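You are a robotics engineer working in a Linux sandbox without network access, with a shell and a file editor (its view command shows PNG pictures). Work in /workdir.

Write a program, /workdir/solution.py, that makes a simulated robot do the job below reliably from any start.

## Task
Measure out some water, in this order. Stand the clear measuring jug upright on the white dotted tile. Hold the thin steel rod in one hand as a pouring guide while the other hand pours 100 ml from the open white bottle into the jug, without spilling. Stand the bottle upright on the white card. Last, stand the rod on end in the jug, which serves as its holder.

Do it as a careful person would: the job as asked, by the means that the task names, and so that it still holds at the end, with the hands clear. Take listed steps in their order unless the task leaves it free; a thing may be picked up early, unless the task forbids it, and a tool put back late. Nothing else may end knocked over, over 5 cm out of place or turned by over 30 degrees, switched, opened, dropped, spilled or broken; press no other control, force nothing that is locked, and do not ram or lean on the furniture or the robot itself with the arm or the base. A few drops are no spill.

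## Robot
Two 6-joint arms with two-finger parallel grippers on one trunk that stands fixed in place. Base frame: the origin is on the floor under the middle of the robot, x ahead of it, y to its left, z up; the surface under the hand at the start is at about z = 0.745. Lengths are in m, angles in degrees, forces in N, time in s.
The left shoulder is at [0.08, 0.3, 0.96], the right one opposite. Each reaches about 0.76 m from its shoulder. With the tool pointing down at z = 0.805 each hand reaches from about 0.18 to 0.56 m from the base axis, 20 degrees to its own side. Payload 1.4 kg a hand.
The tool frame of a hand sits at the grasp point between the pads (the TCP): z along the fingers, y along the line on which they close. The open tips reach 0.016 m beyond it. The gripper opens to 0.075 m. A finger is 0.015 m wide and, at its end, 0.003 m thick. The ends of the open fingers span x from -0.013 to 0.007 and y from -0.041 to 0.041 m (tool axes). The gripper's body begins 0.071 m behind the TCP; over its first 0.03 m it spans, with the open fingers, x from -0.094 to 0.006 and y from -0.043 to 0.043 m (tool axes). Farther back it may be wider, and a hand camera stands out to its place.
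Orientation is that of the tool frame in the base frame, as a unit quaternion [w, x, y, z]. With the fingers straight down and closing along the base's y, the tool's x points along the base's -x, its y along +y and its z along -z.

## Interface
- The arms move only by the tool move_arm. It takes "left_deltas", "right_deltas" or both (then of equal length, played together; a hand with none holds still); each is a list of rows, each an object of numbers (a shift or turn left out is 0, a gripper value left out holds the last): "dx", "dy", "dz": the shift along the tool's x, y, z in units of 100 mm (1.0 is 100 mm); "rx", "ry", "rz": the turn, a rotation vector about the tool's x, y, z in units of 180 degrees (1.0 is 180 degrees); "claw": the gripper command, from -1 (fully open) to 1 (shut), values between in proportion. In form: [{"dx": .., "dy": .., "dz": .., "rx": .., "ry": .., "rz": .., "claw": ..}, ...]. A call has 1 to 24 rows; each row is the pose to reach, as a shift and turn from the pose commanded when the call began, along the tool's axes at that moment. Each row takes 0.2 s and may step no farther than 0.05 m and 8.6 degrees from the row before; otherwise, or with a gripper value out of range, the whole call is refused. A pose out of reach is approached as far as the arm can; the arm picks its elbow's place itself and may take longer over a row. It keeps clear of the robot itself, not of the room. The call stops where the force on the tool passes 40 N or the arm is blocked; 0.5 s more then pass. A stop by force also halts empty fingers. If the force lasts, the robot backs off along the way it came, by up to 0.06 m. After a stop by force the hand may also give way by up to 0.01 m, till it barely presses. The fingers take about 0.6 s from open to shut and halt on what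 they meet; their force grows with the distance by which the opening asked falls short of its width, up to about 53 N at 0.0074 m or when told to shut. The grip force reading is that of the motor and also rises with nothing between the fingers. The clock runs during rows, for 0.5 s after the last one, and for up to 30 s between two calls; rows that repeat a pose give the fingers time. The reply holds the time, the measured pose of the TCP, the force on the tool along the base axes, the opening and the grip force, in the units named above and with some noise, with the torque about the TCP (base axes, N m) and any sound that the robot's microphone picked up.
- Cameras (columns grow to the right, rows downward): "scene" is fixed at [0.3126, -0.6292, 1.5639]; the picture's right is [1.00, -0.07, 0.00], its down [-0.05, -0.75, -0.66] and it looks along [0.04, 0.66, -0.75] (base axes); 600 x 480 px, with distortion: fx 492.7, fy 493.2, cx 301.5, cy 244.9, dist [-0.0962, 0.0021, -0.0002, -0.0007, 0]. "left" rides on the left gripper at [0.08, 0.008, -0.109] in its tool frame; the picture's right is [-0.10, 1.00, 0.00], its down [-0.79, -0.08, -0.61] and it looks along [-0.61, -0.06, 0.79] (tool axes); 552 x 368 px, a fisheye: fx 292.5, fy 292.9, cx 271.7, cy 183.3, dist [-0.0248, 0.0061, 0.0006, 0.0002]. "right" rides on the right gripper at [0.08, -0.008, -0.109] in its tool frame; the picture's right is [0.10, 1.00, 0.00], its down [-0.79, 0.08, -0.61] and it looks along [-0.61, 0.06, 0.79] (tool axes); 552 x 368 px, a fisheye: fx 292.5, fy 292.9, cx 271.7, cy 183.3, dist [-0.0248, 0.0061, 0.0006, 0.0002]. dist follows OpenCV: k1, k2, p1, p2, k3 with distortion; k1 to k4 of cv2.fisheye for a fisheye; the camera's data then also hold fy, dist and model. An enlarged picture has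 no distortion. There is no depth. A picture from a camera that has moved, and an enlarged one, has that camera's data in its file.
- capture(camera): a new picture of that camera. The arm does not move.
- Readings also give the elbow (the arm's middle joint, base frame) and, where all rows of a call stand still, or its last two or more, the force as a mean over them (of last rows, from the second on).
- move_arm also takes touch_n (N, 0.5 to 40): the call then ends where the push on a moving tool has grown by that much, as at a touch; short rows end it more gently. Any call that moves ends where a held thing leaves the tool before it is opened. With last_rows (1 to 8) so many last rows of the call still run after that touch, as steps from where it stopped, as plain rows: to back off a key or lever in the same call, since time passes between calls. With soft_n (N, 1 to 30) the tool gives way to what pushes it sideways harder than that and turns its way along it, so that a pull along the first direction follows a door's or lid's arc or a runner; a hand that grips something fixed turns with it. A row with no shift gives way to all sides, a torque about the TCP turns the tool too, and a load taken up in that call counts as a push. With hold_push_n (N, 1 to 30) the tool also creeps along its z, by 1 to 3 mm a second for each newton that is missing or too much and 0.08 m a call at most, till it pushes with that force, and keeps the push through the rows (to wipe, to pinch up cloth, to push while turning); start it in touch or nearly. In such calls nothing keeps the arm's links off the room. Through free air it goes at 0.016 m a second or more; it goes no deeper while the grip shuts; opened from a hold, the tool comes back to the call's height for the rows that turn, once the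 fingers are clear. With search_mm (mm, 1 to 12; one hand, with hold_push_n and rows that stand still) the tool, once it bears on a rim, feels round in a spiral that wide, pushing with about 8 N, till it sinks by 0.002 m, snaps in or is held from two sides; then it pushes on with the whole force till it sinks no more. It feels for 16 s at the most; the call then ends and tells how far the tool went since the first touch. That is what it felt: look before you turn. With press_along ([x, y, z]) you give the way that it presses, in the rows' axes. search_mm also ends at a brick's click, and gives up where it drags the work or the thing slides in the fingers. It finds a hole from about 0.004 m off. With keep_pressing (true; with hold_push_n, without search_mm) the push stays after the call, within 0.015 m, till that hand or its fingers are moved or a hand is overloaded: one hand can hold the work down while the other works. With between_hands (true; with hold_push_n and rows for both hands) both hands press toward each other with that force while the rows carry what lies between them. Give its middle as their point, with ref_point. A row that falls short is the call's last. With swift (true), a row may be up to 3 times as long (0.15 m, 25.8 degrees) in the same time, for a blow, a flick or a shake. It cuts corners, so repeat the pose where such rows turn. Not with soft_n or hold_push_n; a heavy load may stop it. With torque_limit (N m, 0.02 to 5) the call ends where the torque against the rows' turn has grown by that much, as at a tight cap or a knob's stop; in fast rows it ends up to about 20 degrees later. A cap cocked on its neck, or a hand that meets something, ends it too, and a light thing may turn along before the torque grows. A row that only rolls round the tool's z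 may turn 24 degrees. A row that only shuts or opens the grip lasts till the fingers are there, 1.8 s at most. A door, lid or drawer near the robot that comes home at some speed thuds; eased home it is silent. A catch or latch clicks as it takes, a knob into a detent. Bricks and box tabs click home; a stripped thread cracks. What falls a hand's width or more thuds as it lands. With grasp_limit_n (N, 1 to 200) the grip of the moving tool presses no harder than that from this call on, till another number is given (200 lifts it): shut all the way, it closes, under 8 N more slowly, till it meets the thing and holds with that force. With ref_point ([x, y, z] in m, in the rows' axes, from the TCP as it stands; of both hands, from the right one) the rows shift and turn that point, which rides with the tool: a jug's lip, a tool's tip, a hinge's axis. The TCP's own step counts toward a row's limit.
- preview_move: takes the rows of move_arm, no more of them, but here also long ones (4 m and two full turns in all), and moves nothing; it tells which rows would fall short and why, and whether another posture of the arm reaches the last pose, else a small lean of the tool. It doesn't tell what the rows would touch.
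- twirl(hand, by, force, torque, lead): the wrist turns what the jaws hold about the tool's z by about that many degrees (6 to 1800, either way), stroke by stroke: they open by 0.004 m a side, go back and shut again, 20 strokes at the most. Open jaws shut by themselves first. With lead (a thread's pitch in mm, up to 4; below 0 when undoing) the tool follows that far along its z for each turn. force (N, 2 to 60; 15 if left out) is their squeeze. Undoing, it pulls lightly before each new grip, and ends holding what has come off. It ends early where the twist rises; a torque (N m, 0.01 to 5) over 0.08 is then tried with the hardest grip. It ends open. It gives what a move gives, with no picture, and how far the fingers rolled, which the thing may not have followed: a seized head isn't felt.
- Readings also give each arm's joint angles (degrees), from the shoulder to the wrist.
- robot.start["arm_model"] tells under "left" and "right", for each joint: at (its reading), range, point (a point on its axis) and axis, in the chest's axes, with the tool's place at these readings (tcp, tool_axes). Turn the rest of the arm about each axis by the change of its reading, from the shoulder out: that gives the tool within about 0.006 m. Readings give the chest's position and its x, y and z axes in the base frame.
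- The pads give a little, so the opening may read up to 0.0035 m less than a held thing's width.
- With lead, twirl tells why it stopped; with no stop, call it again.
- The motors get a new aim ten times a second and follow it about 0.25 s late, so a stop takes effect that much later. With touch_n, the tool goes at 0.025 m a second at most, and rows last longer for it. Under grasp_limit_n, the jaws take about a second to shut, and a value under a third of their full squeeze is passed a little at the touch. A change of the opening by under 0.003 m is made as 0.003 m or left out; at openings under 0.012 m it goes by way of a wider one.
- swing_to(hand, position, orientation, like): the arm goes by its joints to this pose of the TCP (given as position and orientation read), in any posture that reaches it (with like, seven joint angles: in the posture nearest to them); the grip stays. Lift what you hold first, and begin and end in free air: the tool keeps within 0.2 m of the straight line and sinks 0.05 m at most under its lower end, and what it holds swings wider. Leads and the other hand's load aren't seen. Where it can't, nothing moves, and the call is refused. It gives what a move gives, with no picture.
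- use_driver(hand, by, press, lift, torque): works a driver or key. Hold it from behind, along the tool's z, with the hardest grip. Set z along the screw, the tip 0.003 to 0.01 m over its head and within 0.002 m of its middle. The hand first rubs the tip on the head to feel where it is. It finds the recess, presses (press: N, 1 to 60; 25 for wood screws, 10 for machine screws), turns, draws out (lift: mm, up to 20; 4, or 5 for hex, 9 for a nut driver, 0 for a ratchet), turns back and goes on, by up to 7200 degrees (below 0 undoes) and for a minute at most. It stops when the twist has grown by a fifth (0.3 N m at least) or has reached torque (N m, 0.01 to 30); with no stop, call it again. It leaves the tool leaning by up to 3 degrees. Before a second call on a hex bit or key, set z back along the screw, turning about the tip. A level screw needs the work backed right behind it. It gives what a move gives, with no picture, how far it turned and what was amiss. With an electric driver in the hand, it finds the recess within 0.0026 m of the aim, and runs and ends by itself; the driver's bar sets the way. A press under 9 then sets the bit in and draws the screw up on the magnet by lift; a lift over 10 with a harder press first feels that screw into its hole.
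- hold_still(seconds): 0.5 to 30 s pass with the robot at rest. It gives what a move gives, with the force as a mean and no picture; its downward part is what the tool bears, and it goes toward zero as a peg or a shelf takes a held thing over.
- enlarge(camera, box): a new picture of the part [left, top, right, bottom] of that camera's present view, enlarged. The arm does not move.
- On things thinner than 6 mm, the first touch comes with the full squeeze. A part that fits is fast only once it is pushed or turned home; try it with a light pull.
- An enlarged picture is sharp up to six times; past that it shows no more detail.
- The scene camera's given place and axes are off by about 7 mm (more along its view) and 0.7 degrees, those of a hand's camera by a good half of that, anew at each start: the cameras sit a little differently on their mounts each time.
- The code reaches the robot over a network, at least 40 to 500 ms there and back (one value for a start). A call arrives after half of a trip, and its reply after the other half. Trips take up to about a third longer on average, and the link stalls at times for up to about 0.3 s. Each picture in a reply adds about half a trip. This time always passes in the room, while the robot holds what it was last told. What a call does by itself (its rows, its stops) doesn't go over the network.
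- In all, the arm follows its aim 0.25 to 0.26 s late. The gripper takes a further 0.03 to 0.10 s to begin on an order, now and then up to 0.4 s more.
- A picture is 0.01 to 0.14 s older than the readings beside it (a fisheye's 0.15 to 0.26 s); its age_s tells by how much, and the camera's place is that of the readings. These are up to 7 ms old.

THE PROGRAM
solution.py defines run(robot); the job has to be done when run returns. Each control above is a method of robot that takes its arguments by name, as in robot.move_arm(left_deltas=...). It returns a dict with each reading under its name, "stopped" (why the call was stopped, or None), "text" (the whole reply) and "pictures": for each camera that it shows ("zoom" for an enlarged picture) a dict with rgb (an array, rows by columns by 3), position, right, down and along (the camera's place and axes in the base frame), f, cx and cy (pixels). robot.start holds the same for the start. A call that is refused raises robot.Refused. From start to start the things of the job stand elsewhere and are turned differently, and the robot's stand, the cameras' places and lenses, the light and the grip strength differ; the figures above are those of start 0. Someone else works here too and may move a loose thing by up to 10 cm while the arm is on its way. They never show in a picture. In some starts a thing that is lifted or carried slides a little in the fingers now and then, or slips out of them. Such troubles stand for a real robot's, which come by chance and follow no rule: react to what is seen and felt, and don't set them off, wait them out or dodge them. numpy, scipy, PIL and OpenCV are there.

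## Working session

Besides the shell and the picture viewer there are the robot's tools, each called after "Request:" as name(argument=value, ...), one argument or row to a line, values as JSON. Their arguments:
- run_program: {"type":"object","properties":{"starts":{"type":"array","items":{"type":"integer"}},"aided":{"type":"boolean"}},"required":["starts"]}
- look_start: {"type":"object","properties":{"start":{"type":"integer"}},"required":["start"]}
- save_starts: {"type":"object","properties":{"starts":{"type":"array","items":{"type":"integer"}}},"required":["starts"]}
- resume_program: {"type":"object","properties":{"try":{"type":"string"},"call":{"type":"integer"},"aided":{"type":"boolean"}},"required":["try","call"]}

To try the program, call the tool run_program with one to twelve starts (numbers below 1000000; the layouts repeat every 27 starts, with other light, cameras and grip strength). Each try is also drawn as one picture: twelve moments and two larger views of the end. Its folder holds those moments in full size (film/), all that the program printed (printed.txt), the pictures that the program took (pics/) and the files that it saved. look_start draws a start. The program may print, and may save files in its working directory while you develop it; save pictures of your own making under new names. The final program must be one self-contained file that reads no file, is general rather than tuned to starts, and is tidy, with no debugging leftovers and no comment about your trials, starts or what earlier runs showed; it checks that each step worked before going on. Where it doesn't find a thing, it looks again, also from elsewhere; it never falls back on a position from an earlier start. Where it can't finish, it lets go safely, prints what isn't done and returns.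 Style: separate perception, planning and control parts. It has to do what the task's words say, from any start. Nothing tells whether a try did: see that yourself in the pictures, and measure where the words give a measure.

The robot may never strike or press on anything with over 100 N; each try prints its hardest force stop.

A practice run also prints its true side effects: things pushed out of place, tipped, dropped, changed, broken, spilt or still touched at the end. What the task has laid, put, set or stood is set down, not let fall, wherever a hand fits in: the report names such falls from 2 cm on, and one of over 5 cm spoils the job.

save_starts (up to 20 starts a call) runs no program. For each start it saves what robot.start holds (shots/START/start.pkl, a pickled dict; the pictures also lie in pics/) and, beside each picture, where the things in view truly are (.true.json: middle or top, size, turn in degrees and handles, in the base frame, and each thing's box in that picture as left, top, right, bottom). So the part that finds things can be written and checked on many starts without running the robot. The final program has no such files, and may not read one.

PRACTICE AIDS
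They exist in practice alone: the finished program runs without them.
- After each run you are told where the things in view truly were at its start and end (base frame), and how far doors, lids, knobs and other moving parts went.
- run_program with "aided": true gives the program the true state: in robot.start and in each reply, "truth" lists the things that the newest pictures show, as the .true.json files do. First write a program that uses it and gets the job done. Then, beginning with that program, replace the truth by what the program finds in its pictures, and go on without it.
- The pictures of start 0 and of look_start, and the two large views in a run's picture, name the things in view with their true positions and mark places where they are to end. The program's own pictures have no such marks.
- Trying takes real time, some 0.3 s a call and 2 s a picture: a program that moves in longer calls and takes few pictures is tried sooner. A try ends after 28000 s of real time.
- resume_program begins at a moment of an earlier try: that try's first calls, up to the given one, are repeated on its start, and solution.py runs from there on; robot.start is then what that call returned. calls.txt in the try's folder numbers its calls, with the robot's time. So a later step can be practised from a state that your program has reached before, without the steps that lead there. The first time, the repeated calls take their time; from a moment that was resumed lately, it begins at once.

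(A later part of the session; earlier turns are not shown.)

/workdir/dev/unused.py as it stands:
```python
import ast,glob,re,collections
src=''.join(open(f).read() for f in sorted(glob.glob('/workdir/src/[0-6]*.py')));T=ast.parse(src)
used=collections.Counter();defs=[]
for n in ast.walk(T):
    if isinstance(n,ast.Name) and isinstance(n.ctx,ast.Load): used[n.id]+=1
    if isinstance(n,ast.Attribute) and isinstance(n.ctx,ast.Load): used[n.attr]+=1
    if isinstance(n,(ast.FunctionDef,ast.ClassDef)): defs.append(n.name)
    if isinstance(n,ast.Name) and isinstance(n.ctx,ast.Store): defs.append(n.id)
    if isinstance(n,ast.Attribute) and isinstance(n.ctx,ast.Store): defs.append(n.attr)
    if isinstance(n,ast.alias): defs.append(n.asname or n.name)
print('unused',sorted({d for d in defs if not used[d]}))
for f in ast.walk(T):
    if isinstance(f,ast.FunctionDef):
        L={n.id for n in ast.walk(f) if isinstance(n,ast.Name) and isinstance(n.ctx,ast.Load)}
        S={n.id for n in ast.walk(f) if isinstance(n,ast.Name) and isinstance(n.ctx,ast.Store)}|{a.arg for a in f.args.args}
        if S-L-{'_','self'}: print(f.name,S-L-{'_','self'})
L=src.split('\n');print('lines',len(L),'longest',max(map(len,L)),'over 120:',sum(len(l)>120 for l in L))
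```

```bash
cd /workdir; ls; cat mk.sh; wc -l src/*; cd dev; python unused.py; cat rec.py; cat ../exp/weigh.py
```

```text
dev
exp
mk.sh
pics
runs
shots
solution.py
src
start0
#!/bin/bash
# usage: mk.sh [extra files...]  -> solution.py (dev build with recorder)
cd /workdir; cat src/[0-6]*.py "$@" dev/rec.py > solution.py; python3 -c "import ast;ast.parse(open('solution.py').read())"
    22 src/00_head.py
   117 src/10_geometry.py
   136 src/20_model.py
    89 src/25_things.py
    99 src/30_views.py
   108 src/32_tile.py
    94 src/34_outlines.py
   237 src/36_finding.py
   142 src/38_water.py
   259 src/40_planning.py
   276 src/44_moves.py
   175 src/50_control.py
   323 src/54_cell.py
   335 src/60_task.py
  2412 total
unused ['_', '__getitem__', 'run']
lines 2413 longest 136 over 120: 33


# ---- dev recorder
import pickle as _pickle, time as _time, os as _os, traceback as _tb
np.set_printoptions(precision=4,suppress=True,linewidth=170)
_REC={'views':[],'calls':0,'truth':None,'tag':'','t':0,'off':np.zeros(3)}
_N=dict(jug='measuring jug',tile='calibration tile',bottle='water bottle',card='index card',rod='extension bar',cap='bottle cap')
_call=Link.call
def _rec_call(self,name,**a):
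    _REC['calls']+=1
    try: r=_call(self,name,**a)
    except Trouble as e:
        j=_REC.get('job');_p('  [stop]',e,j and [(np.degrees(a.joints).round().tolist(),a.held) for a in j.arms],j and Space(j.left.model,j.left.balls(),[j.body(j.right)]).clearance(j.left.joints).round(3));raise
    _REC['t']=r.get('time',_REC.get('t'))
    if r.get('truth'):
        _REC['truth']={**(_REC['truth'] or {}),**{t['name']:dict(t,call=_REC['calls']) for t in r['truth']}}
    if 'sound' in r['text'] or 'hear' in r['text']: _p('  [sound]',_REC['calls'],[l for l in r['text'].split('\n') if 'sound' in l or 'hear' in l])
    return r
Link.call=_rec_call
_vinit=View.__init__
def _rec_view(self,picture,model,gap):
    _vinit(self,picture,model,gap)
    p={k:v for k,v in picture.items() if k!='rgb'};p['png']=cv2.imencode('.png',picture['rgb'])[1];j=_REC.get('job')
    self.index=len(_REC['views'])
    _REC['views'].append(dict(picture=p,hand=model.name,gap=gap,errors=model.errors.copy(),mount=model.read_mount,truth=_REC['truth'],call=_REC['calls'],tag=_REC['tag'],t=_REC.get('t'),
        scene=j and dict(j.scene.poses),edge=j and j.scene.bench_edge,held=j and {a.name:(a.held,a.in_hand,a.pose) for a in j.arms}))
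View.__init__=_rec_view
def _vs(name,pose):
    "believed middle minus truth (mm), after the gauge offset"
    t=(_REC['truth'] or {}).get(_N[name])
    if not t: return ''
    m=middle_of(name,pose)+(pose[:3,0]*.0143 if name=='jug' else 0)
    yaw=np.degrees(math.atan2(pose[1,2],pose[0,2]) if name=='rod' else yaw_of(pose))
    return f"err {((m-_REC['off']-t['centre'])*1e3).round(0)} yaw {yaw:.0f}/{t['yaw']:.0f} tilt {np.degrees(tilt_of(pose)):.1f}/{t['tilt']}"+('' if t.get('call')==_REC['calls'] else ' (old)')
def _wrap(owner,n,after=None):
    f=getattr(owner,n) if not isinstance(owner,dict) else owner[n]
    def g(*a,**k):
        r=f(*a,**k);after(r,*a);return r
    setattr(owner,n,g) if not isinstance(owner,dict) else owner.__setitem__(n,g)
_LOG=[];_print=print
def _p(*a): _LOG.append(' '.join(map(str,(f"[{_REC['calls']} t{_REC['t']:.0f} v{len(_REC['views'])-1}]",*a))))
def print(*a): _print(*a);_p(*a)
_G=globals()
_wrap(_G,'find',lambda r,n,v,s:_p('find',n,len(v),f'{r[1]:.2f}',_vs(n,r[0])))
_wrap(_G,'jug_turn',lambda r,*a:_p('  turn',_vs('jug',r)))
_wrap(_G,'find_in_hand',lambda r,n,v,tool,g:_p('in hand',n,f'{r[1]:.2f}','change',(difference(r[0],g)[1]*1e3).round(1),np.degrees(difference(r[0],g)[0]).round(1),_vs(n,tool@r[0])))
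_wrap(_G,'calibrate',lambda r,m,s:_p('calibrate',len(s),r[1].max().round(1),np.median(r[1]).round(1)))
def _tile(r,*a):
    if _REC['truth'] and not _REC['off'].any(): _REC['off']=np.r_[r[:2,3]-_REC['truth'][_N['tile']]['centre'][:2],0]
    _p('tile',_REC['off'].round(4),_vs('tile',r))
_wrap(_G,'tile_from_dots',_tile)
_wrap(Arm,'grip',lambda r,a,*k:_p('grip',a.name,k,a.gap,a.reading('grip_force'),a.reading('wrist_force')))
_wrap(WaterGauge,'__init__',lambda r,g,*a:_p('gauge usable',g.usable.sum()))
_wrap(WaterGauge,'level',lambda r,g,rd,pat:r is not None and _p('level',f"tilt {np.degrees(tilt_of(_REC['job'].right.aim@_REC['job'].right.in_hand)):.1f}",f'{jug_volume(r):.1f} ml',[f'{jug_volume(d):.1f}/{s*1e3:.3f}' for d,s in rd]))
_wrap(_G,'find_rod_in_jug',lambda r,v,j:_p('rod in jug',f'{r[1]:.2f}',_vs('rod',r[0])))
_wrap(_G,'still_there',lambda r,n,v,s:_p('still there',n,r))
_wrap(_G,'plan_rod_shift',lambda r,*a:_p('rod shift',r is not None))
_wrap(_G,'plan_rod_rest',lambda r,s,j,ih:_p('rod rest',r and np.degrees(tilt_of(np.array(r)@ih)).round()))
_wrap(Job,'choose_pour',lambda r,j:_p('pour',f'bearing {np.degrees(r[0].bearing):.0f} back {r[0].back} slant {np.degrees(tilt_of(r[1]@j.left.in_hand)):.0f}','bottle',np.degrees(tilt_of(j.right.in_hand)).round(),j.right.pose[2,0].round(1)))
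for _n in ('get_bearings','stand_jug','take_rod','take_bottle','line_up','dose','stand_bottle','stand_rod'): _wrap(Job,_n,lambda r,j,*a,n=_n:_p('== done',n))
_settle=Arm.settle
def _rsettle(self,*a):
    w=self.aim;e=lambda:(difference(self.pose,w)[1]*1e3).round().astype(int).tolist();b=e();_settle(self,*a)
    if self.held and max(map(abs,b))>5: _p('  settle',self.name,self.held,b,e())
Arm.settle=_rsettle
_ginit=Cell.__init__
def _init(self,robot): _ginit(self,robot);_REC['job']=self
Cell.__init__=_init
_run=run
def run(robot):
    t=_time.time()
    if robot.start.get('truth'): _REC['truth']={x['name']:x for x in robot.start['truth']}
    try: _run(robot)
    except Exception: print(_tb.format_exc())
    finally:
        open('log.txt','w').write('\n'.join(_LOG)+'\n');_pickle.dump(_REC['views'],open('views.pkl','wb'));print('real time',round(_time.time()-t),'cpu',round(_time.process_time()),'calls',_REC['calls'],'pictures',len(_REC['views']),'MB',__import__('resource').getrusage(0).ru_maxrss//1024)
_sroute=Space.route
def _rroute(self,a,b,m):
    r=_sroute(self,a,b,m)
    if not r: _p('  no route',self.model.name,len(self.hand),len(self.obstacles),m,self.clearance([a,b]).round(3))
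    return r
Space.route=_rroute
_agrip=Arm.grip
def _rgrip(self,*a):
    if a==(0,) and self.held=='rod' and self.gap<.013: _p('  before firm grip',self.gap,self.reading('grip_force'))
    _agrip(self,*a)
Arm.grip=_rgrip
# ---- dev: scene zooms before/after the pour, and emptying the jug at the end to learn the true amount
_SC=[]
def _scene_zoom(job,tag):
    p=job.link.call('capture',camera='scene')['pictures']['scene']
    P=camera_pose(p);l=apply(inverse(P),job.scene.place('tile'));u=np.array([p['cx'],p['cy']])+p['f']*l[:2]/l[2]*(1-0.09*(l[:2]@l[:2])/l[2]**2)
    box=getattr(job,'_box',None) or [int(u[0]-50),int(u[1]-50),int(u[0]+50),int(u[1]+50)];job._box=box
    for k in range(2):
        z=job.link.call('enlarge',camera='scene',box=box)['pictures']['zoom'];_SC.append((tag,dict(z),dict(job.scene.poses)))
    import pickle;pickle.dump(_SC,open('scene.pkl','wb'))
_sj=Job.stand_jug
def _stand_jug(self): _sj(self);_scene_zoom(self,'empty')
Job.stand_jug=_stand_jug
_sb=Job.stand_bottle
def _stand_bottle(self): _sb(self);self.park(self.right);_scene_zoom(self,'full')
Job.stand_bottle=_stand_bottle
_fin=Job.finish
def _finish(self):
    _fin(self)
    print('TRUTH AT END',[(t['name'],t['centre'],t['yaw'],t['tilt']) for t in self.link.call('capture',camera='scene').get('truth',[])])
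    self.scene.poses.pop('rod',None)
    for _ in range(3):
        try:
            arm=next((a for a in self.arms if a.held),None)
            if arm is None:
                arm,grasp=self.plan_jug();self.take(arm,'jug',self.scene['jug']@grasp);self.lift(arm)
            sp=self.airspace(arm);J=RANDOM.uniform(JOINT_LOW+.1,JOINT_HIGH-.1,(60000,6));T=arm.model.tool(J)
            J=J[(tilt_of(T@arm.in_hand)>rad(115))&(T[:,0,3]>self.scene.bench_edge+.05)&(T[:,2,3]<1.1)];J=J[sp.clearance(J)>.03]
            for j in J[np.argsort(norm(J-arm.joints))][:10]:
                r=self.route(arm,j)
                if r: arm.travel(r);self.link.wait(12);print('emptied',np.degrees(tilt_of(arm.pose@arm.in_hand)));return
        except Trouble as t: print('weigh',t)
Job.finish=_finish
```

```bash
cd /workdir; ./mk.sh exp/weigh.py; cp -r src dev/src_026; wc -l solution.py
```

```text
2531 solution.py
```

Request:
run_program(
  starts=[134,123,131,132,156,150,151,140],
  aided=true,
)

```text
start 134: the program ran to its end; ended at 913 s after 537 calls; force stops 0; side effects: jug tipped; extension bar on the floor; spilled 82 ml or g; jug is still touched; something was spilt; picture: runs/026_start134/film.png
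truly, at the start (base frame, m): measuring jug middle [0.611, 0.078, 0.817], turned -175.0 degrees; calibration tile middle [0.393, -0.113, 0.753], turned -154.0 degrees; extension bar middle [0.422, 0.032, 0.754], turned -179.0 degrees; water bottle middle [0.397, -0.243, 0.839], turned 30.0 degrees; index card middle [0.601, -0.214, 0.746], turned -97.0 degrees; bottle cap middle [0.63, 0.27, 0.753], turned 0.0 degrees
truly, at the end (base frame, m): measuring jug middle [0.388, 0.995, 0.986], turned 150.0 degrees; calibration tile middle [0.393, -0.113, 0.753], turned -155.0 degrees; extension bar middle [-0.086, 0.604, 0.007], turned -71.0 degrees; water bottle middle [0.601, -0.214, 0.841], turned 71.0 degrees; index card middle [0.602, -0.213, 0.746], turned -97.0 degrees
truly, parts that move: right wall cupboard door turns from 0 (shut) to 108 (open) degrees: 0 at the start, 0 to 0 on the way, 0 at the end; left wall cupboard door turns from 0 (shut) to 108 (open) degrees: 0 at the start, 0 to 0 on the way, 0 at the end
The jug holds about 100 ml.
TRUTH AT END [('measuring jug', [0.381, -0.115, 0.833], 174.0, 0), ('calibration tile', [0.393, -0.113, 0.753], -155.0, 0), ('extension bar', [0.381, -0.088, 0.84], 116.0, 77), ('water bottle', [0.601, -0.214, 0.841], 71.0, 0), ('index card', [0.602, -0.213, 0.746], -97.0, 0), ('bottle cap', [0.63, 0.27, 0.753], 0.0, 0)]
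emptied 112.05030469342074
real time 1736 cpu 84 calls 537 pictures 192 MB 495

start 123: the program ran to its end; ended at 868 s after 521 calls; force stops 0; side effects: jug tipped; extension bar on the floor; spilled 98 ml or g; jug is still touched; something was spilt; picture: runs/026_start123/film.png
truly, at the start (base frame, m): measuring jug middle [0.494, 0.113, 0.817], turned -108.0 degrees; calibration tile middle [0.335, 0.032, 0.753], turned -83.0 degrees; extension bar middle [0.223, 0.123, 0.754], turned -96.0 degrees; water bottle middle [0.327, -0.122, 0.839], turned 164.0 degrees; index card middle [0.512, -0.147, 0.746], turned -151.0 degrees; bottle cap middle [0.53, 0.37, 0.753], turned 0.0 degrees
truly, at the end (base frame, m): measuring jug middle [0.42, -0.379, 0.883], turned -172.0 degrees; calibration tile middle [0.335, 0.032, 0.753], turned -83.0 degrees; extension bar middle [0.372, -0.399, 0.009], turned -149.0 degrees; water bottle middle [0.516, -0.146, 0.841], turned -177.0 degrees; index card middle [0.515, -0.144, 0.746], turned -150.0 degrees
truly, parts that move: right wall cupboard door turns from 0 (shut) to 108 (open) degrees: 0 at the start, 0 to 0 on the way, 0 at the end; left wall cupboard door turns from 0 (shut) to 108 (open) degrees: 0 at the start, 0 to 0 on the way, 0 at the end
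The jug holds about 98 ml.
TRUTH AT END [('measuring jug', [0.324, 0.034, 0.833], 170.0, 0), ('calibration tile', [0.335, 0.032, 0.753], -83.0, 0), ('extension bar', [0.309, 0.047, 0.84], 145.0, 77), ('water bottle', [0.516, -0.146, 0.841], -177.0, 0), ('index card', [0.515, -0.144, 0.746], -150.0, 0), ('bottle cap', [0.53, 0.37, 0.753], 0.0, 0)]
emptied 110.22228873681071
real time 1619 cpu 94 calls 521 pictures 179 MB 521

start 131: the program ran to its end; ended at 1009 s after 531 calls; force stops 0; side effects: jug tipped; spilled 100 ml or g; jug is still touched; something was spilt; picture: runs/026_start131/film.png
truly, at the start (base frame, m): measuring jug middle [0.572, 0.152, 0.817], turned 56.0 degrees; calibration tile middle [0.313, -0.031, 0.753], turned -26.0 degrees; extension bar middle [0.4, 0.129, 0.754], turned 101.0 degrees; water bottle middle [0.473, -0.157, 0.839], turned -72.0 degrees; index card middle [0.608, -0.14, 0.746], turned 82.0 degrees; bottle cap middle [0.58, 0.32, 0.753], turned 0.0 degrees
truly, at the end (base frame, m): measuring jug middle [0.543, -0.282, 1.102], turned 88.0 degrees; calibration tile middle [0.313, -0.031, 0.753], turned -26.0 degrees; extension bar middle [0.446, -0.053, 0.751], turned -96.0 degrees; water bottle middle [0.613, -0.142, 0.841], turned -59.0 degrees; index card middle [0.61, -0.137, 0.746], turned 82.0 degrees
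truly, parts that move: right wall cupboard door turns from 0 (shut) to 108 (open) degrees: 0 at the start, 0 to 0 on the way, 0 at the end
Trouble in standing the jug on the tile: move_arm: stopped in row 6 (left hand): the held thing left the tool; the commanded pose is now the measured one.
The jug holds about 102 ml.
TRUTH AT END [('measuring jug', [0.325, -0.025, 0.833], 34.0, 0), ('calibration tile', [0.313, -0.031, 0.753], -26.0, 0), ('extension bar', [0.28, -0.032, 0.84], 166.0, 77), ('water bottle', [0.613, -0.142, 0.841], -59.0, 0), ('index card', [0.61, -0.137, 0.746], 82.0, 0), ('bottle cap', [0.58, 0.32, 0.753], 0.0, 0)]
emptied 118.87792734616028
real time 1674 cpu 89 calls 530 pictures 178 MB 511

start 132: the program ran to its end; ended at 959 s after 511 calls; force stops 0; side effects: jug tipped; spilled 99 ml or g; extension bar is still touched; jug is still touched; something was spilt; picture: runs/026_start132/film.png
truly, at the start (base frame, m): measuring jug middle [0.589, 0.099, 0.817], turned 24.0 degrees; calibration tile middle [0.411, 0.034, 0.753], turned -73.0 degrees; extension bar middle [0.505, 0.294, 0.754], turned -35.0 degrees; water bottle middle [0.371, -0.109, 0.839], turned 139.0 degrees; index card middle [0.62, -0.084, 0.746], turned -137.0 degrees; bottle cap middle [0.63, 0.32, 0.753], turned 0.0 degrees
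truly, at the end (base frame, m): measuring jug middle [0.38, 1.003, 0.985], turned 132.0 degrees; calibration tile middle [0.411, 0.034, 0.753], turned -73.0 degrees; extension bar middle [0.416, 0.974, 0.95], turned -132.0 degrees; water bottle middle [0.619, -0.088, 0.841], turned 147.0 degrees; index card middle [0.619, -0.085, 0.746], turned -137.0 degrees; fire extinguisher middle [0.659, 1.199, 0.759], turned -90.0 degrees
truly, parts that move: right wall cupboard door turns from 0 (shut) to 108 (open) degrees: 0 at the start, 0 to 0 on the way, 0 at the end
The jug holds about 99 ml.
TRUTH AT END [('measuring jug', [0.426, 0.033, 0.833], 9.0, 0), ('calibration tile', [0.411, 0.034, 0.753], -73.0, 0), ('extension bar', [0.385, 0.052, 0.839], 137.0, 107), ('water bottle', [0.619, -0.088, 0.841], 147.0, 0), ('index card', [0.619, -0.085, 0.746], -137.0, 0), ('bottle cap', [0.63, 0.32, 0.753], 0.0, 0)]
emptied 111.78911335339541
real time 1778 cpu 95 calls 511 pictures 167 MB 496

start 156: the program ran to its end; ended at 1089 s after 591 calls; force stops 0; side effects: jug tipped; spilled 100 ml or g; jug is still touched; something was spilt; picture: runs/026_start156/film.png
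truly, at the start (base frame, m): measuring jug middle [0.608, 0.089, 0.817], turned -48.0 degrees; calibration tile middle [0.475, -0.135, 0.753], turned 113.0 degrees; extension bar middle [0.459, 0.247, 0.754], turned 80.0 degrees; water bottle middle [0.5, -0.282, 0.839], turned -161.0 degrees; index card middle [0.656, -0.222, 0.746], turned -47.0 degrees; bottle cap middle [0.63, 0.27, 0.753], turned 0.0 degrees
truly, at the end (base frame, m): measuring jug middle [0.363, 0.313, 0.916], turned 34.0 degrees; calibration tile middle [0.475, -0.135, 0.753], turned 113.0 degrees; extension bar middle [0.351, 0.136, 0.754], turned -52.0 degrees; water bottle middle [0.658, -0.223, 0.841], turned -105.0 degrees; index card middle [0.655, -0.223, 0.746], turned -47.0 degrees; bottle cap middle [0.63, 0.27, 0.753], turned 0.0 degrees
truly, parts that move: right wall cupboard door turns from 0 (shut) to 108 (open) degrees: 0 at the start, 0 to 0 on the way, 0 at the end
The jug holds about 101 ml.
TRUTH AT END [('measuring jug', [0.491, -0.142, 0.833], -26.0, 0), ('calibration tile', [0.475, -0.135, 0.753], 113.0, 0), ('extension bar', [0.45, -0.125, 0.835], 148.0, 117), ('water bottle', [0.658, -0.223, 0.841], -105.0, 0), ('index card', [0.655, -0.223, 0.746], -47.0, 0), ('bottle cap', [0.63, 0.27, 0.753], 0.0, 0)]
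emptied 116.67415698223013
real time 1925 cpu 89 calls 591 pictures 211 MB 519

start 150: the program ran to its end; ended at 986 s after 614 calls; force stops 0; side effects: jug is still touched; picture: runs/026_start150/film.png
truly, at the start (base frame, m): measuring jug middle [0.494, 0.113, 0.817], turned -108.0 degrees; calibration tile middle [0.335, 0.032, 0.753], turned -83.0 degrees; extension bar middle [0.223, 0.123, 0.754], turned -96.0 degrees; water bottle middle [0.327, -0.122, 0.839], turned 164.0 degrees; index card middle [0.512, -0.147, 0.746], turned -151.0 degrees; bottle cap middle [0.53, 0.37, 0.753], turned 0.0 degrees
truly, at the end (base frame, m): measuring jug middle [0.328, 0.028, 0.878], turned 166.0 degrees; calibration tile middle [0.335, 0.032, 0.753], turned -83.0 degrees; extension bar middle [0.351, 0.001, 0.881], turned -41.0 degrees; water bottle middle [0.514, -0.149, 0.841], turned 178.0 degrees; index card middle [0.514, -0.145, 0.746], turned -151.0 degrees
truly, parts that move: right wall cupboard door turns from 0 (shut) to 108 (open) degrees: 0 at the start, 0 to 0 on the way, 0 at the end
The jug holds about 100 ml.
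TRUTH AT END [('measuring jug', [0.325, 0.032, 0.833], 172.0, 0), ('calibration tile', [0.335, 0.032, 0.753], -83.0, 0), ('extension bar', [0.309, 0.03, 0.84], 172.0, 76), ('water bottle', [0.514, -0.149, 0.841], 178.0, 0), ('index card', [0.514, -0.145, 0.746], -151.0, 0), ('bottle cap', [0.53, 0.37, 0.753], 0.0, 0)]
real time 1690 cpu 98 calls 614 pictures 207 MB 508

start 151: the program ran to its end; ended at 1089 s after 551 calls; force stops 0; side effects: jug tipped; spilled 101 ml or g; extension bar is still touched; jug is still touched; something was spilt; picture: runs/026_start151/film.png
truly, at the start (base frame, m): measuring jug middle [0.489, -0.075, 0.817], turned 0.0 degrees; calibration tile middle [0.301, -0.095, 0.753], turned 179.0 degrees; extension bar middle [0.383, 0.111, 0.754], turned -115.0 degrees; water bottle middle [0.299, -0.287, 0.839], turned -160.0 degrees; index card middle [0.53, -0.273, 0.746], turned 9.0 degrees; bottle cap middle [0.53, 0.27, 0.753], turned 0.0 degrees
truly, at the end (base frame, m): measuring jug middle [0.308, 1.025, 1.008], turned 41.0 degrees; calibration tile middle [0.301, -0.095, 0.753], turned 179.0 degrees; extension bar middle [0.322, 0.996, 1.047], turned -73.0 degrees; water bottle middle [0.531, -0.272, 0.841], turned -180.0 degrees; index card middle [0.531, -0.272, 0.746], turned 9.0 degrees; fire extinguisher middle [0.559, 1.149, 0.759], turned -90.0 degrees
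truly, parts that move: right wall cupboard door turns from 0 (shut) to 108 (open) degrees: 0 at the start, 0 to 0 on the way, 0 at the end
The jug holds about 99 ml.
TRUTH AT END [('measuring jug', [0.321, -0.092, 0.833], 4.0, 0), ('calibration tile', [0.301, -0.095, 0.753], 179.0, 0), ('extension bar', [0.295, -0.062, 0.84], 117.0, 78), ('water bottle', [0.531, -0.272, 0.841], -180.0, 0), ('index card', [0.531, -0.272, 0.746], 9.0, 0), ('bottle cap', [0.53, 0.27, 0.753], 0.0, 0)]
weigh the fingers did not close on the jug
emptied 121.18120835806363
real time 1935 cpu 92 calls 551 pictures 194 MB 519

start 140: the program ran to its end; ended at 971 s after 515 calls; force stops 0; side effects: jug tipped; spilled 103 ml or g; jug is still touched; something was spilt; picture: runs/026_start140/film.png
truly, at the start (base frame, m): measuring jug middle [0.588, 0.061, 0.817], turned 9.0 degrees; calibration tile middle [0.335, -0.047, 0.753], turned 39.0 degrees; extension bar middle [0.393, 0.294, 0.754], turned 0.0 degrees; water bottle middle [0.475, -0.201, 0.839], turned 2.0 degrees; index card middle [0.594, -0.19, 0.746], turned -50.0 degrees; bottle cap middle [0.58, 0.32, 0.753], turned 0.0 degrees
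truly, at the end (base frame, m): measuring jug middle [0.497, 0.863, 1.031], turned -8.0 degrees; calibration tile middle [0.335, -0.047, 0.753], turned 39.0 degrees; extension bar middle [0.457, 0.782, 0.752], turned -95.0 degrees; water bottle middle [0.598, -0.19, 0.841], turned 63.0 degrees; index card middle [0.596, -0.188, 0.746], turned -50.0 degrees
truly, parts that move: right wall cupboard door turns from 0 (shut) to 108 (open) degrees: 0 at the start, 0 to 0 on the way, 0 at the end
The jug holds about 99 ml.
TRUTH AT END [('measuring jug', [0.348, -0.032, 0.833], 46.0, 0), ('calibration tile', [0.335, -0.047, 0.753], 39.0, 0), ('extension bar', [0.307, -0.05, 0.84], -167.0, 77), ('water bottle', [0.598, -0.19, 0.841], 63.0, 0), ('index card', [0.596, -0.188, 0.746], -50.0, 0), ('bottle cap', [0.58, 0.32, 0.753], 0.0, 0)]
emptied 118.65981646683915
real time 1799 cpu 98 calls 515 pictures 170 MB 499
```

```bash
cd /workdir; grep -n -E "level|gauge|pour|== done|sound" runs/026_start134/log.txt | cut -c1-170; cat src/38_water.py; cat dev/q45.py
```

```text
8:[87 t113 v47] == done get_bearings
22:[145 t227 v67] == done stand_jug
33:[175 t282 v77] == done take_rod
43:[198 t326 v87] == done take_bottle
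44:[198 t326 v87] pour bearing 130 back 0.003 slant 34 bottle 117.0 -0.9
48:[210 t349 v89] == done line_up
51:[216 t356 v92] gauge usable 35
52:[221 t367 v93] level tilt 47.0 2.7 ml ['2.7/0.006']
53:[226 t377 v94] level tilt 58.8 -1.6 ml ['-1.6/0.007']
54:[231 t386 v95] level tilt 63.9 -3.8 ml ['-3.8/0.008']
55:[236 t395 v96] level tilt 67.2 6.4 ml ['6.4/0.006']
56:[241 t404 v97] level tilt 69.7 5.1 ml ['5.1/0.008']
57:[246 t413 v98] level tilt 71.6 4.0 ml ['4.0/0.009']
58:[251 t422 v99] level tilt 73.1 1.2 ml ['1.2/0.008']
59:[256 t431 v100] level tilt 74.3 1.0 ml ['1.0/0.007']
60:[261 t440 v101] level tilt 75.5 5.6 ml ['5.6/0.007']
61:[266 t448 v102] level tilt 76.6 4.9 ml ['4.9/0.008']
62:[271 t457 v103] level tilt 77.7 3.0 ml ['3.0/0.008']
63:[276 t466 v104] level tilt 78.8 0.9 ml ['0.9/0.008']
64:[281 t475 v105] level tilt 79.8 3.4 ml ['3.4/0.009']
65:[290 t490 v108] level tilt 80.9 8.6 ml ['8.6/0.007', '14.0/0.007', '6.7/0.008']
66:[295 t498 v109] level tilt 81.9 5.0 ml ['5.0/0.016']
67:[306 t516 v113] level tilt 83.0 14.3 ml ['18.4/0.009', '17.1/0.010', '14.1/0.008', '14.3/0.009']
68:[321 t539 v119] level tilt 84.0 48.6 ml ['53.2/0.009', '46.0/0.009', '44.7/0.008', '48.6/0.011', '50.2/0.012', '47.9/0.011']
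69:[342 t571 v128] level tilt 85.1 75.1 ml ['77.3/0.012', '75.2/0.010', '80.4/0.009', '67.6/0.011', '71.3/0.008', '83.8/0.010', '80.9/0.010', '78.8/0.011', '65.5/0.011']
70:[362 t600 v137] level tilt 86.2 82.0 ml ['73.1/0.009', '78.0/0.006', '67.8/0.010', '73.4/0.011', '71.2/0.011', '83.4/0.011', '84.8/0.011', '80.6/0.009', '85.7/0.009']
71:[376 t620 v143] level tilt 86.6 85.6 ml ['89.1/0.008', '97.3/0.010', '90.4/0.010', '86.6/0.009', '83.3/0.010', '85.6/0.010']
72:[396 t650 v152] level tilt 86.8 95.8 ml ['107.0/0.011', '102.9/0.009', '101.4/0.010', '96.3/0.009', '108.4/0.010', '90.6/0.010', '94.4/0.011', '107.0/0.010', '95.3/0.0
73:[416 t678 v161] level tilt 87.4 99.8 ml ['103.1/0.011', '102.4/0.009', '95.9/0.009', '103.2/0.010', '109.3/0.010', '96.7/0.009', '91.7/0.009', '102.9/0.009', '93.3/0.0
74:[416 t678 v161] == done dose
80:[454 t752 v170] == done stand_bottle
87:[505 t839 v189] == done stand_rod
96:[534 t891 v191]   [sound] 534 ['heard: thud, thud']
# ======================================================================================
# Perception: the water
# ======================================================================================

WATER_INDEX = 1.333
BORDER_STEP = 0.00015
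CREEP_SIZES = [0.0003, 0.00004, 0.001, 0.001]  # how far each of the creep's modes may move the tile's border


def jug_volume(depth):
    """Millilitres that the jug holds at this depth."""
    return 1e6 * math.pi * depth * (0.0481 + 0.0355 * depth) ** 2


def seen_through_water(points, eye, depth):
    """Where on their own level the points seem to lie when a sheet of water covers them."""
    out, height = points[..., :2] - eye[:2], eye[2] - points[..., 2:]
    slope = norm(out)[..., None] / height
    for _ in range(3):
        stretch = height / (height - depth + depth / np.sqrt(WATER_INDEX ** 2 + (WATER_INDEX ** 2 - 1) * slope ** 2))
        slope = stretch * norm(out)[..., None] / height
    return np.concatenate([eye[:2] + stretch * out, points[..., 2:]], -1)


def robust_solution(rows, seen, doubts):
    """Solve linear equations that are so far in doubt, some of them quite wrong. Returns the values and the misfits."""
    rest = 0.0
    for _ in range(8):
        weight = 1 / np.hypot(doubts, 0.7 * rest)
        values = np.linalg.lstsq(rows * weight[:, None], seen * weight, rcond=None)[0]
        rest = seen - rows @ values
    return values, rest


def tile_border():
    """Points round short pieces of the tile's border, as (piece, across, along, xyz), and each piece's outward direction."""
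    side, place = grid(rad([0, 90, 180, 270]), np.arange(-0.045, 0.046, 0.005))
    across, along = np.meshgrid(np.arange(-12, 13) * BORDER_STEP, np.arange(-16, 17, 2) * BORDER_STEP, indexing="ij")
    outward = heading(side)[:, None, None]
    points = (TILE_HALF + across[..., None]) * outward + (place[:, None, None] + along)[..., None] * np.cross(UP, outward)
    return points + TILE_MIDDLE, heading(side)


def creep_modes(points):
    """How points on the tile seem to move as the camera turns, comes closer, and shifts along x and y."""
    return np.stack(np.broadcast_arrays(np.cross(UP, points) / TILE_HALF, points / TILE_HALF, *np.eye(3)[:2]), -1)


class WaterGauge:
    """Tells the water's depth from how it displaces the tile's dots. The tile's dry corners show how the camera creeps."""

    def __init__(self, view, dots, jug, depth):
        self.dots, self.bias, self.creep = dots, np.zeros_like(TILE_DOTS), np.zeros(4)
        self.depth = self.first_depth = depth
        eye, axis = apply(inverse(dots), [view.eye, jug[:3, 3]])

        def from_axis(points):
            return norm((np.array([points, points + (eye - points) * 0.02 / eye[2]]) - axis)[..., :2])

        def in_view(points):
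            return view.usable(self.pixels(view, points, 0.0))

        self.usable = (from_axis(TILE_DOTS).max(0) < 0.0425) & in_view(TILE_DOTS)
        self.register(view)
        for _ in range(3):
            offsets, contrast = self.dot_offsets(view, depth)
            self.bias = self.bias + offsets
        self.usable &= (contrast > 0.1) & (norm(offsets) < 0.0001) & (norm(self.bias) < 0.001)
        border, outward = tile_border()
        dry = ((from_axis(border).min(0) > JUG_FOOT + 0.003) & in_view(border)).all((1, 2))
        self.border, self.outward = border[dry], outward[dry]
        self.profiles = self.border_profiles(view)

    def register(self, view):
        """Fit the pose of the dots to this picture, so that the camera's own errors drop out."""
        shifts = sheet(np.eye(4), 0.009, 0.0005).reshape(-1, 3)
        spots = TILE_DOTS[:, None] + np.vstack([np.zeros(3), ring(np.zeros(3), 2 * DOT_RADIUS, 8)])
        light = np.log(sample(grey(view), self.pixels(view, shifts[:, None, None] + spots, self.depth)) + 10)
        dark = np.clip(light[..., 1:].min(-1) - light[..., 0], 0, 0.2).sum(1) / 0.2
        first = self.dots = self.dots @ shift(shifts[(dark - norm(shifts) / 0.004).argmax()])

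        def misfits(values, points, pixels):
            self.dots = first @ twist(0.02 * values[:3], 0.005 * values[3:])
            return np.r_[(self.pixels(view, points, self.depth) - pixels).ravel() / 0.15, values]

        for _ in range(4):
            offsets, contrast = self.dot_offsets(view, self.depth)
            good = self.usable & (contrast > 0.1)
            seen = TILE_DOTS[good], self.pixels(view, (TILE_DOTS + offsets)[good], self.depth)
            misfits(least_squares(misfits, np.zeros(6), loss="soft_l1", args=seen).x, *seen)

    def apparent(self, view, points, depth):
        """Where in the frame of the dots its points seem to lie."""
        return seen_through_water(points + creep_modes(points) @ self.creep, apply(inverse(self.dots), view.eye), depth)

    def pixels(self, view, points, depth):
        return view.project(apply(self.dots, self.apparent(view, points, depth)))

    def dot_offsets(self, view, depth):
        return dot_offsets(grey(view), lambda points: self.pixels(view, points + self.bias[:, None], depth))

    def border_profiles(self, view):
        return sample(blur(grey(view), 0.8), self.pixels(view, self.border, 0.0)).mean(2)

    def border_offsets(self, view):
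        """How far outward of where it is expected each piece of the border lies, and how uncertain that is."""
        now, first = self.border_profiles(view), self.profiles
        slope = np.gradient((now + first) / 2, BORDER_STEP, axis=1)
        terms = np.stack(np.broadcast_arrays(-slope, first, 1.0, np.arange(first.shape[1])), -1)
        solver = np.linalg.pinv(terms)
        values = solver @ (now - first)[..., None]
        rest = now - first - (terms @ values)[..., 0]
        return values[:, 0, 0], np.hypot(2.5 * np.hypot(rest.std(1), 0.1) * norm(solver[:, 0]), 1e-5)

    def measure(self, view):
        """The depth, and how far the dots stray from it, which tells of ripples; None if they do not show."""
        depth = self.depth
        for _ in range(6):
            offsets, contrast = self.dot_offsets(view, depth)
            good = self.usable & (contrast > 0.1)
            if good.sum() < 8:
                return None
            per_depth = (self.apparent(view, TILE_DOTS, depth + 0.001) - self.apparent(view, TILE_DOTS, depth)) / 0.001
            dot_rows = np.dstack([per_depth, creep_modes(TILE_DOTS)])[good, :2].reshape(-1, 5)
            shifts, doubts = self.border_offsets(view)
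            border_rows = np.c_[0 * shifts, (self.outward[:, None] @ creep_modes(self.border.mean((1, 2))))[:, 0]]
            values, rest = robust_solution(np.vstack([dot_rows, border_rows, np.eye(5)[1:]]),
                                           np.r_[offsets[good, :2].ravel(), shifts, -self.creep],
                                           np.r_[np.full(len(dot_rows), 2e-5), doubts, CREEP_SIZES])
            depth, self.creep = float(np.clip(depth + values[0], -0.003, 0.05)), self.creep + values[1:]
        self.depth = depth
        return depth, np.median(norm(rest[:len(dot_rows)].reshape(-1, 2)))

    def level(self, readings, patient):
        """The depth that these readings agree on; None if it is worth waiting for the water to calm down."""
        depths, strays = np.array(readings[-3 if patient else -6:]).T
        calm = strays < 0.00004
        unchanged = calm.all() and abs(depths[-1] - self.first_depth) < 0.001
        steady = calm.sum() == 3 and np.ptp(depths) < 0.0005
        return float(np.median(depths)) if unchanged or steady or not patient else None


from q30 import *
import lib
G=dict(vars(lib));exec(open('water_old.py').read(),G);Old=G['WaterGauge']
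for d in sorted(glob.glob('/workdir/runs/02[35]*')):
    run=os.path.basename(d)
    if not os.path.exists(d+'/views.pkl'): continue
    sc,V,idx,ls=dosing(run);out=[]
    for C in (Old,WaterGauge):
        g=C(V[0],sc.dots(),sc['jug'],0.0);R=[g.measure(v) for v in V[1:]];R=[r for r in R if r];out.append(f'{jug_volume(np.median([r[0] for r in R[-3:]])):.1f} ({g.usable.sum()}) stray {R[-1][1]*1e3:.3f}')
    e0,e1=apply(inverse(sc.dots()),V[0].eye),apply(inverse(g.dots),V[0].eye);inc=lambda e:np.degrees(np.arctan2(norm(e[:2]),e[2]))
    print(run,*out,f'incidence {inc(e0):.1f} -> {inc(e1):.1f}','shift',(apply(inverse(sc.dots()),g.dots[:3,3])*1e3).round(1),f'bias {np.median(norm(g.bias[g.usable]))*1e3:.3f}',flush=True)
```

View /workdir/runs/026_start134/film.png

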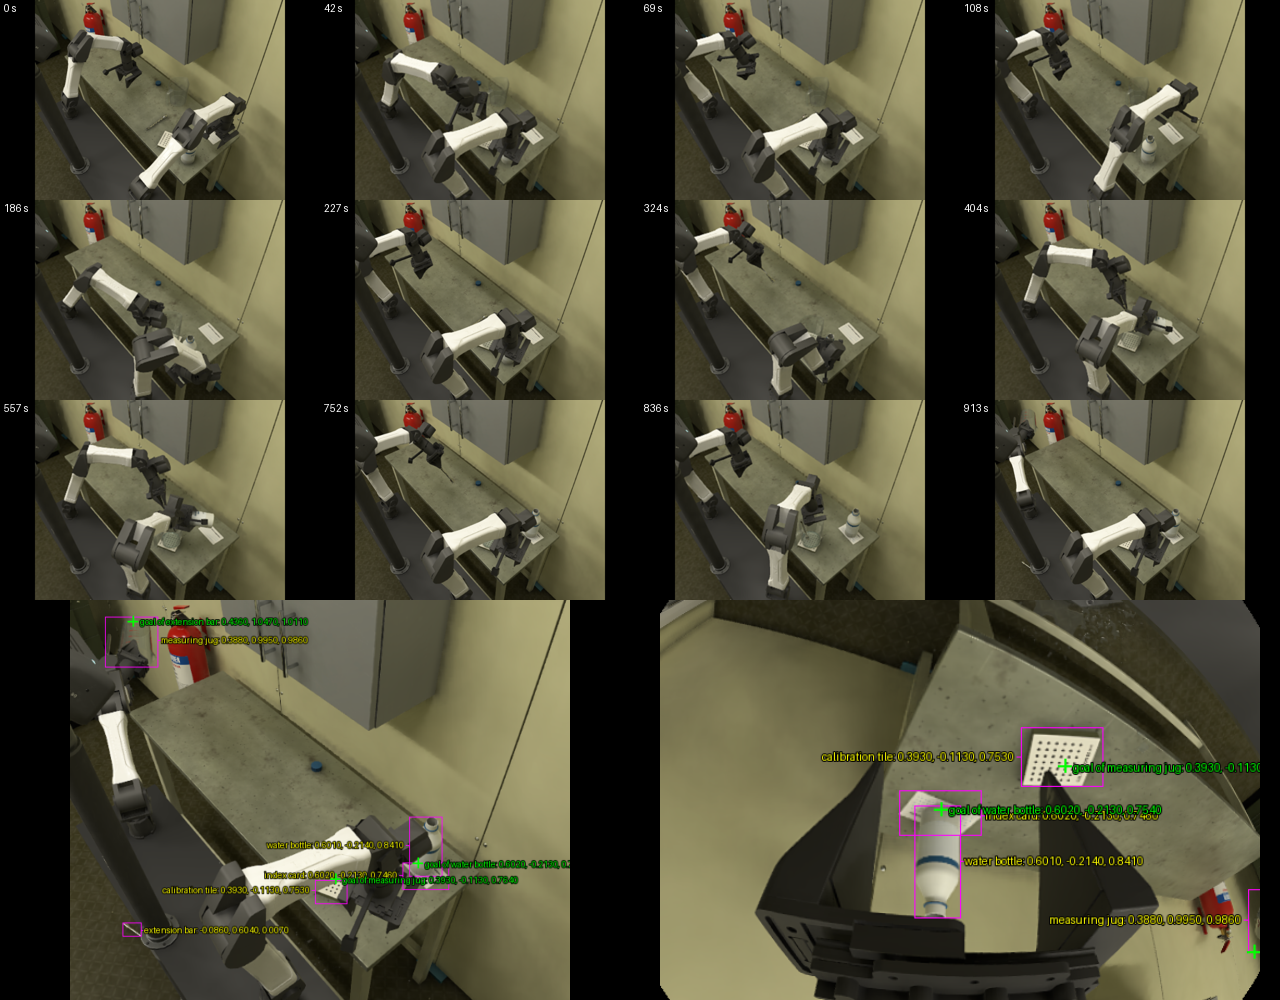

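```bash
cd /workdir/dev; cat q30.py; cat q33.py; sed -i "s#runs/02\[35\]\*#runs/026*#" q45.py; python q45.py; python q33.py 026_start134 92 100 128 161
```

```text
from lib import *
import re
def dosing(run):
    d='/workdir/runs/'+run
    L=pickle.load(open(d+'/views.pkl','rb'))
    ls=[l for l in open(d+('/log.txt' if os.path.exists(d+'/log.txt') else '/printed.txt')) if 'level tilt' in l or 'gauge usable' in l]
    if len(ls)<3: return None
    idx=[int(re.search(r'v(\d+)\]',l).group(1)) for l in ls]
    last=max(k for k,l in enumerate(ls) if 'gauge usable' in l);ls,idx=ls[last:],idx[last:]
    def view(i):
        r=L[i];m=ArmModel(r['hand'],r['mount']);m.set_errors(r['errors']);p=dict(r['picture']);p['rgb']=cv2.imdecode(p['png'],1);v=View(p,m,r['gap']);v.index=i;v.t=r['t'];return v
    return Scene(L[idx[0]]['edge'],L[idx[0]]['scene']),[view(i) for i in range(idx[0],idx[-1]+1)],idx,ls
if __name__=='__main__':
    ims=[]
    for d in sorted(glob.glob('/workdir/runs/0[12]*')):
        run=os.path.basename(d)
        if not os.path.exists(d+'/views.pkl'): continue
        try: D=dosing(run)
        except Exception as e: print(run,e);continue
        if D is None: continue
        sc,V,idx,ls=D;print(run,len(V))
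        P=sheet(sc['tile'],0.075,0.0005)
        im=sample(V[-1].rgb,V[-1].project(P))[:,:,::-1].copy();cv2.putText(im,run,(4,14),0,.5,(0,255,255));ims.append(im)
    while len(ims)%5: ims.append(0*ims[0])
    cv2.imwrite('a.png',np.vstack([np.hstack(ims[k:k+5]) for k in range(0,len(ims),5)]))
from lib import *
d='/workdir/runs/'+sys.argv[1]
L=pickle.load(open(d+'/views.pkl','rb'))
ims=[]
for i in map(int,sys.argv[2:]):
    im=cv2.imdecode(L[i]['picture']['png'],1)[:,:,::-1];s=400/im.shape[0];im=cv2.resize(im,None,fx=s,fy=s,interpolation=cv2.INTER_AREA).copy()
    im=np.clip(im*(110/np.median(im)),0,255).astype(np.uint8)
    cv2.putText(im,str(i),(4,14),0,.5,(0,255,255));ims.append(im)
    t=L[i]['truth'].get('extension bar');print(i,L[i]['call'],t and (t['centre'],t['yaw'],t['tilt'],t.get('call')))
rows=[];row=[]
for im in ims:
    if sum(x.shape[1] for x in row)+im.shape[1]>1600: rows.append(row);row=[]
    row.append(im)
rows.append(row)
cv2.imwrite('a.png',np.vstack([np.pad(np.hstack(r),((0,0),(0,1600-sum(x.shape[1] for x in r)),(0,0))) for r in rows]))
026_start123 98.0 (34) stray 0.013 98.1 (34) stray 0.012 incidence 17.8 -> 18.0 shift [ 1.1  0.7 -0.1] bias 0.013
026_start131 97.2 (26) stray 0.017 101.7 (26) stray 0.016 incidence 12.6 -> 12.4 shift [2.  0.5 0.1] bias 0.014
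026_start132 103.0 (29) stray 0.012 99.5 (30) stray 0.011 incidence 20.4 -> 20.0 shift [ 0.8 -3.1  0.6] bias 0.011
026_start134 95.8 (35) stray 0.010 93.3 (35) stray 0.008 incidence 14.4 -> 14.2 shift [ 0.4 -0.6  0.9] bias 0.007
026_start140 104.0 (22) stray 0.015 98.6 (25) stray 0.016 incidence 12.0 -> 12.0 shift [1.8 0.5 0.6] bias 0.027
026_start150 94.7 (29) stray 0.015 100.2 (29) stray 0.013 incidence 14.9 -> 15.0 shift [-0.1  1.7  0.5] bias 0.018
026_start151 99.3 (27) stray 0.013 99.0 (27) stray 0.013 incidence 17.5 -> 17.5 shift [-0.8 -0.1  0.9] bias 0.009
026_start156 103.1 (28) stray 0.044 100.7 (29) stray 0.037 incidence 22.2 -> 22.3 shift [-1.4  1.2  1. ] bias 0.014
92 216 ([0.392, -0.113, 0.956], 92.0, 116, 216)
100 256 ([0.391, -0.113, 0.957], 92.0, 115, 256)
128 342 ([0.39, -0.113, 0.958], 93.0, 115, 342)
161 416 ([0.391, -0.113, 0.958], 93.0, 114, 416)
```

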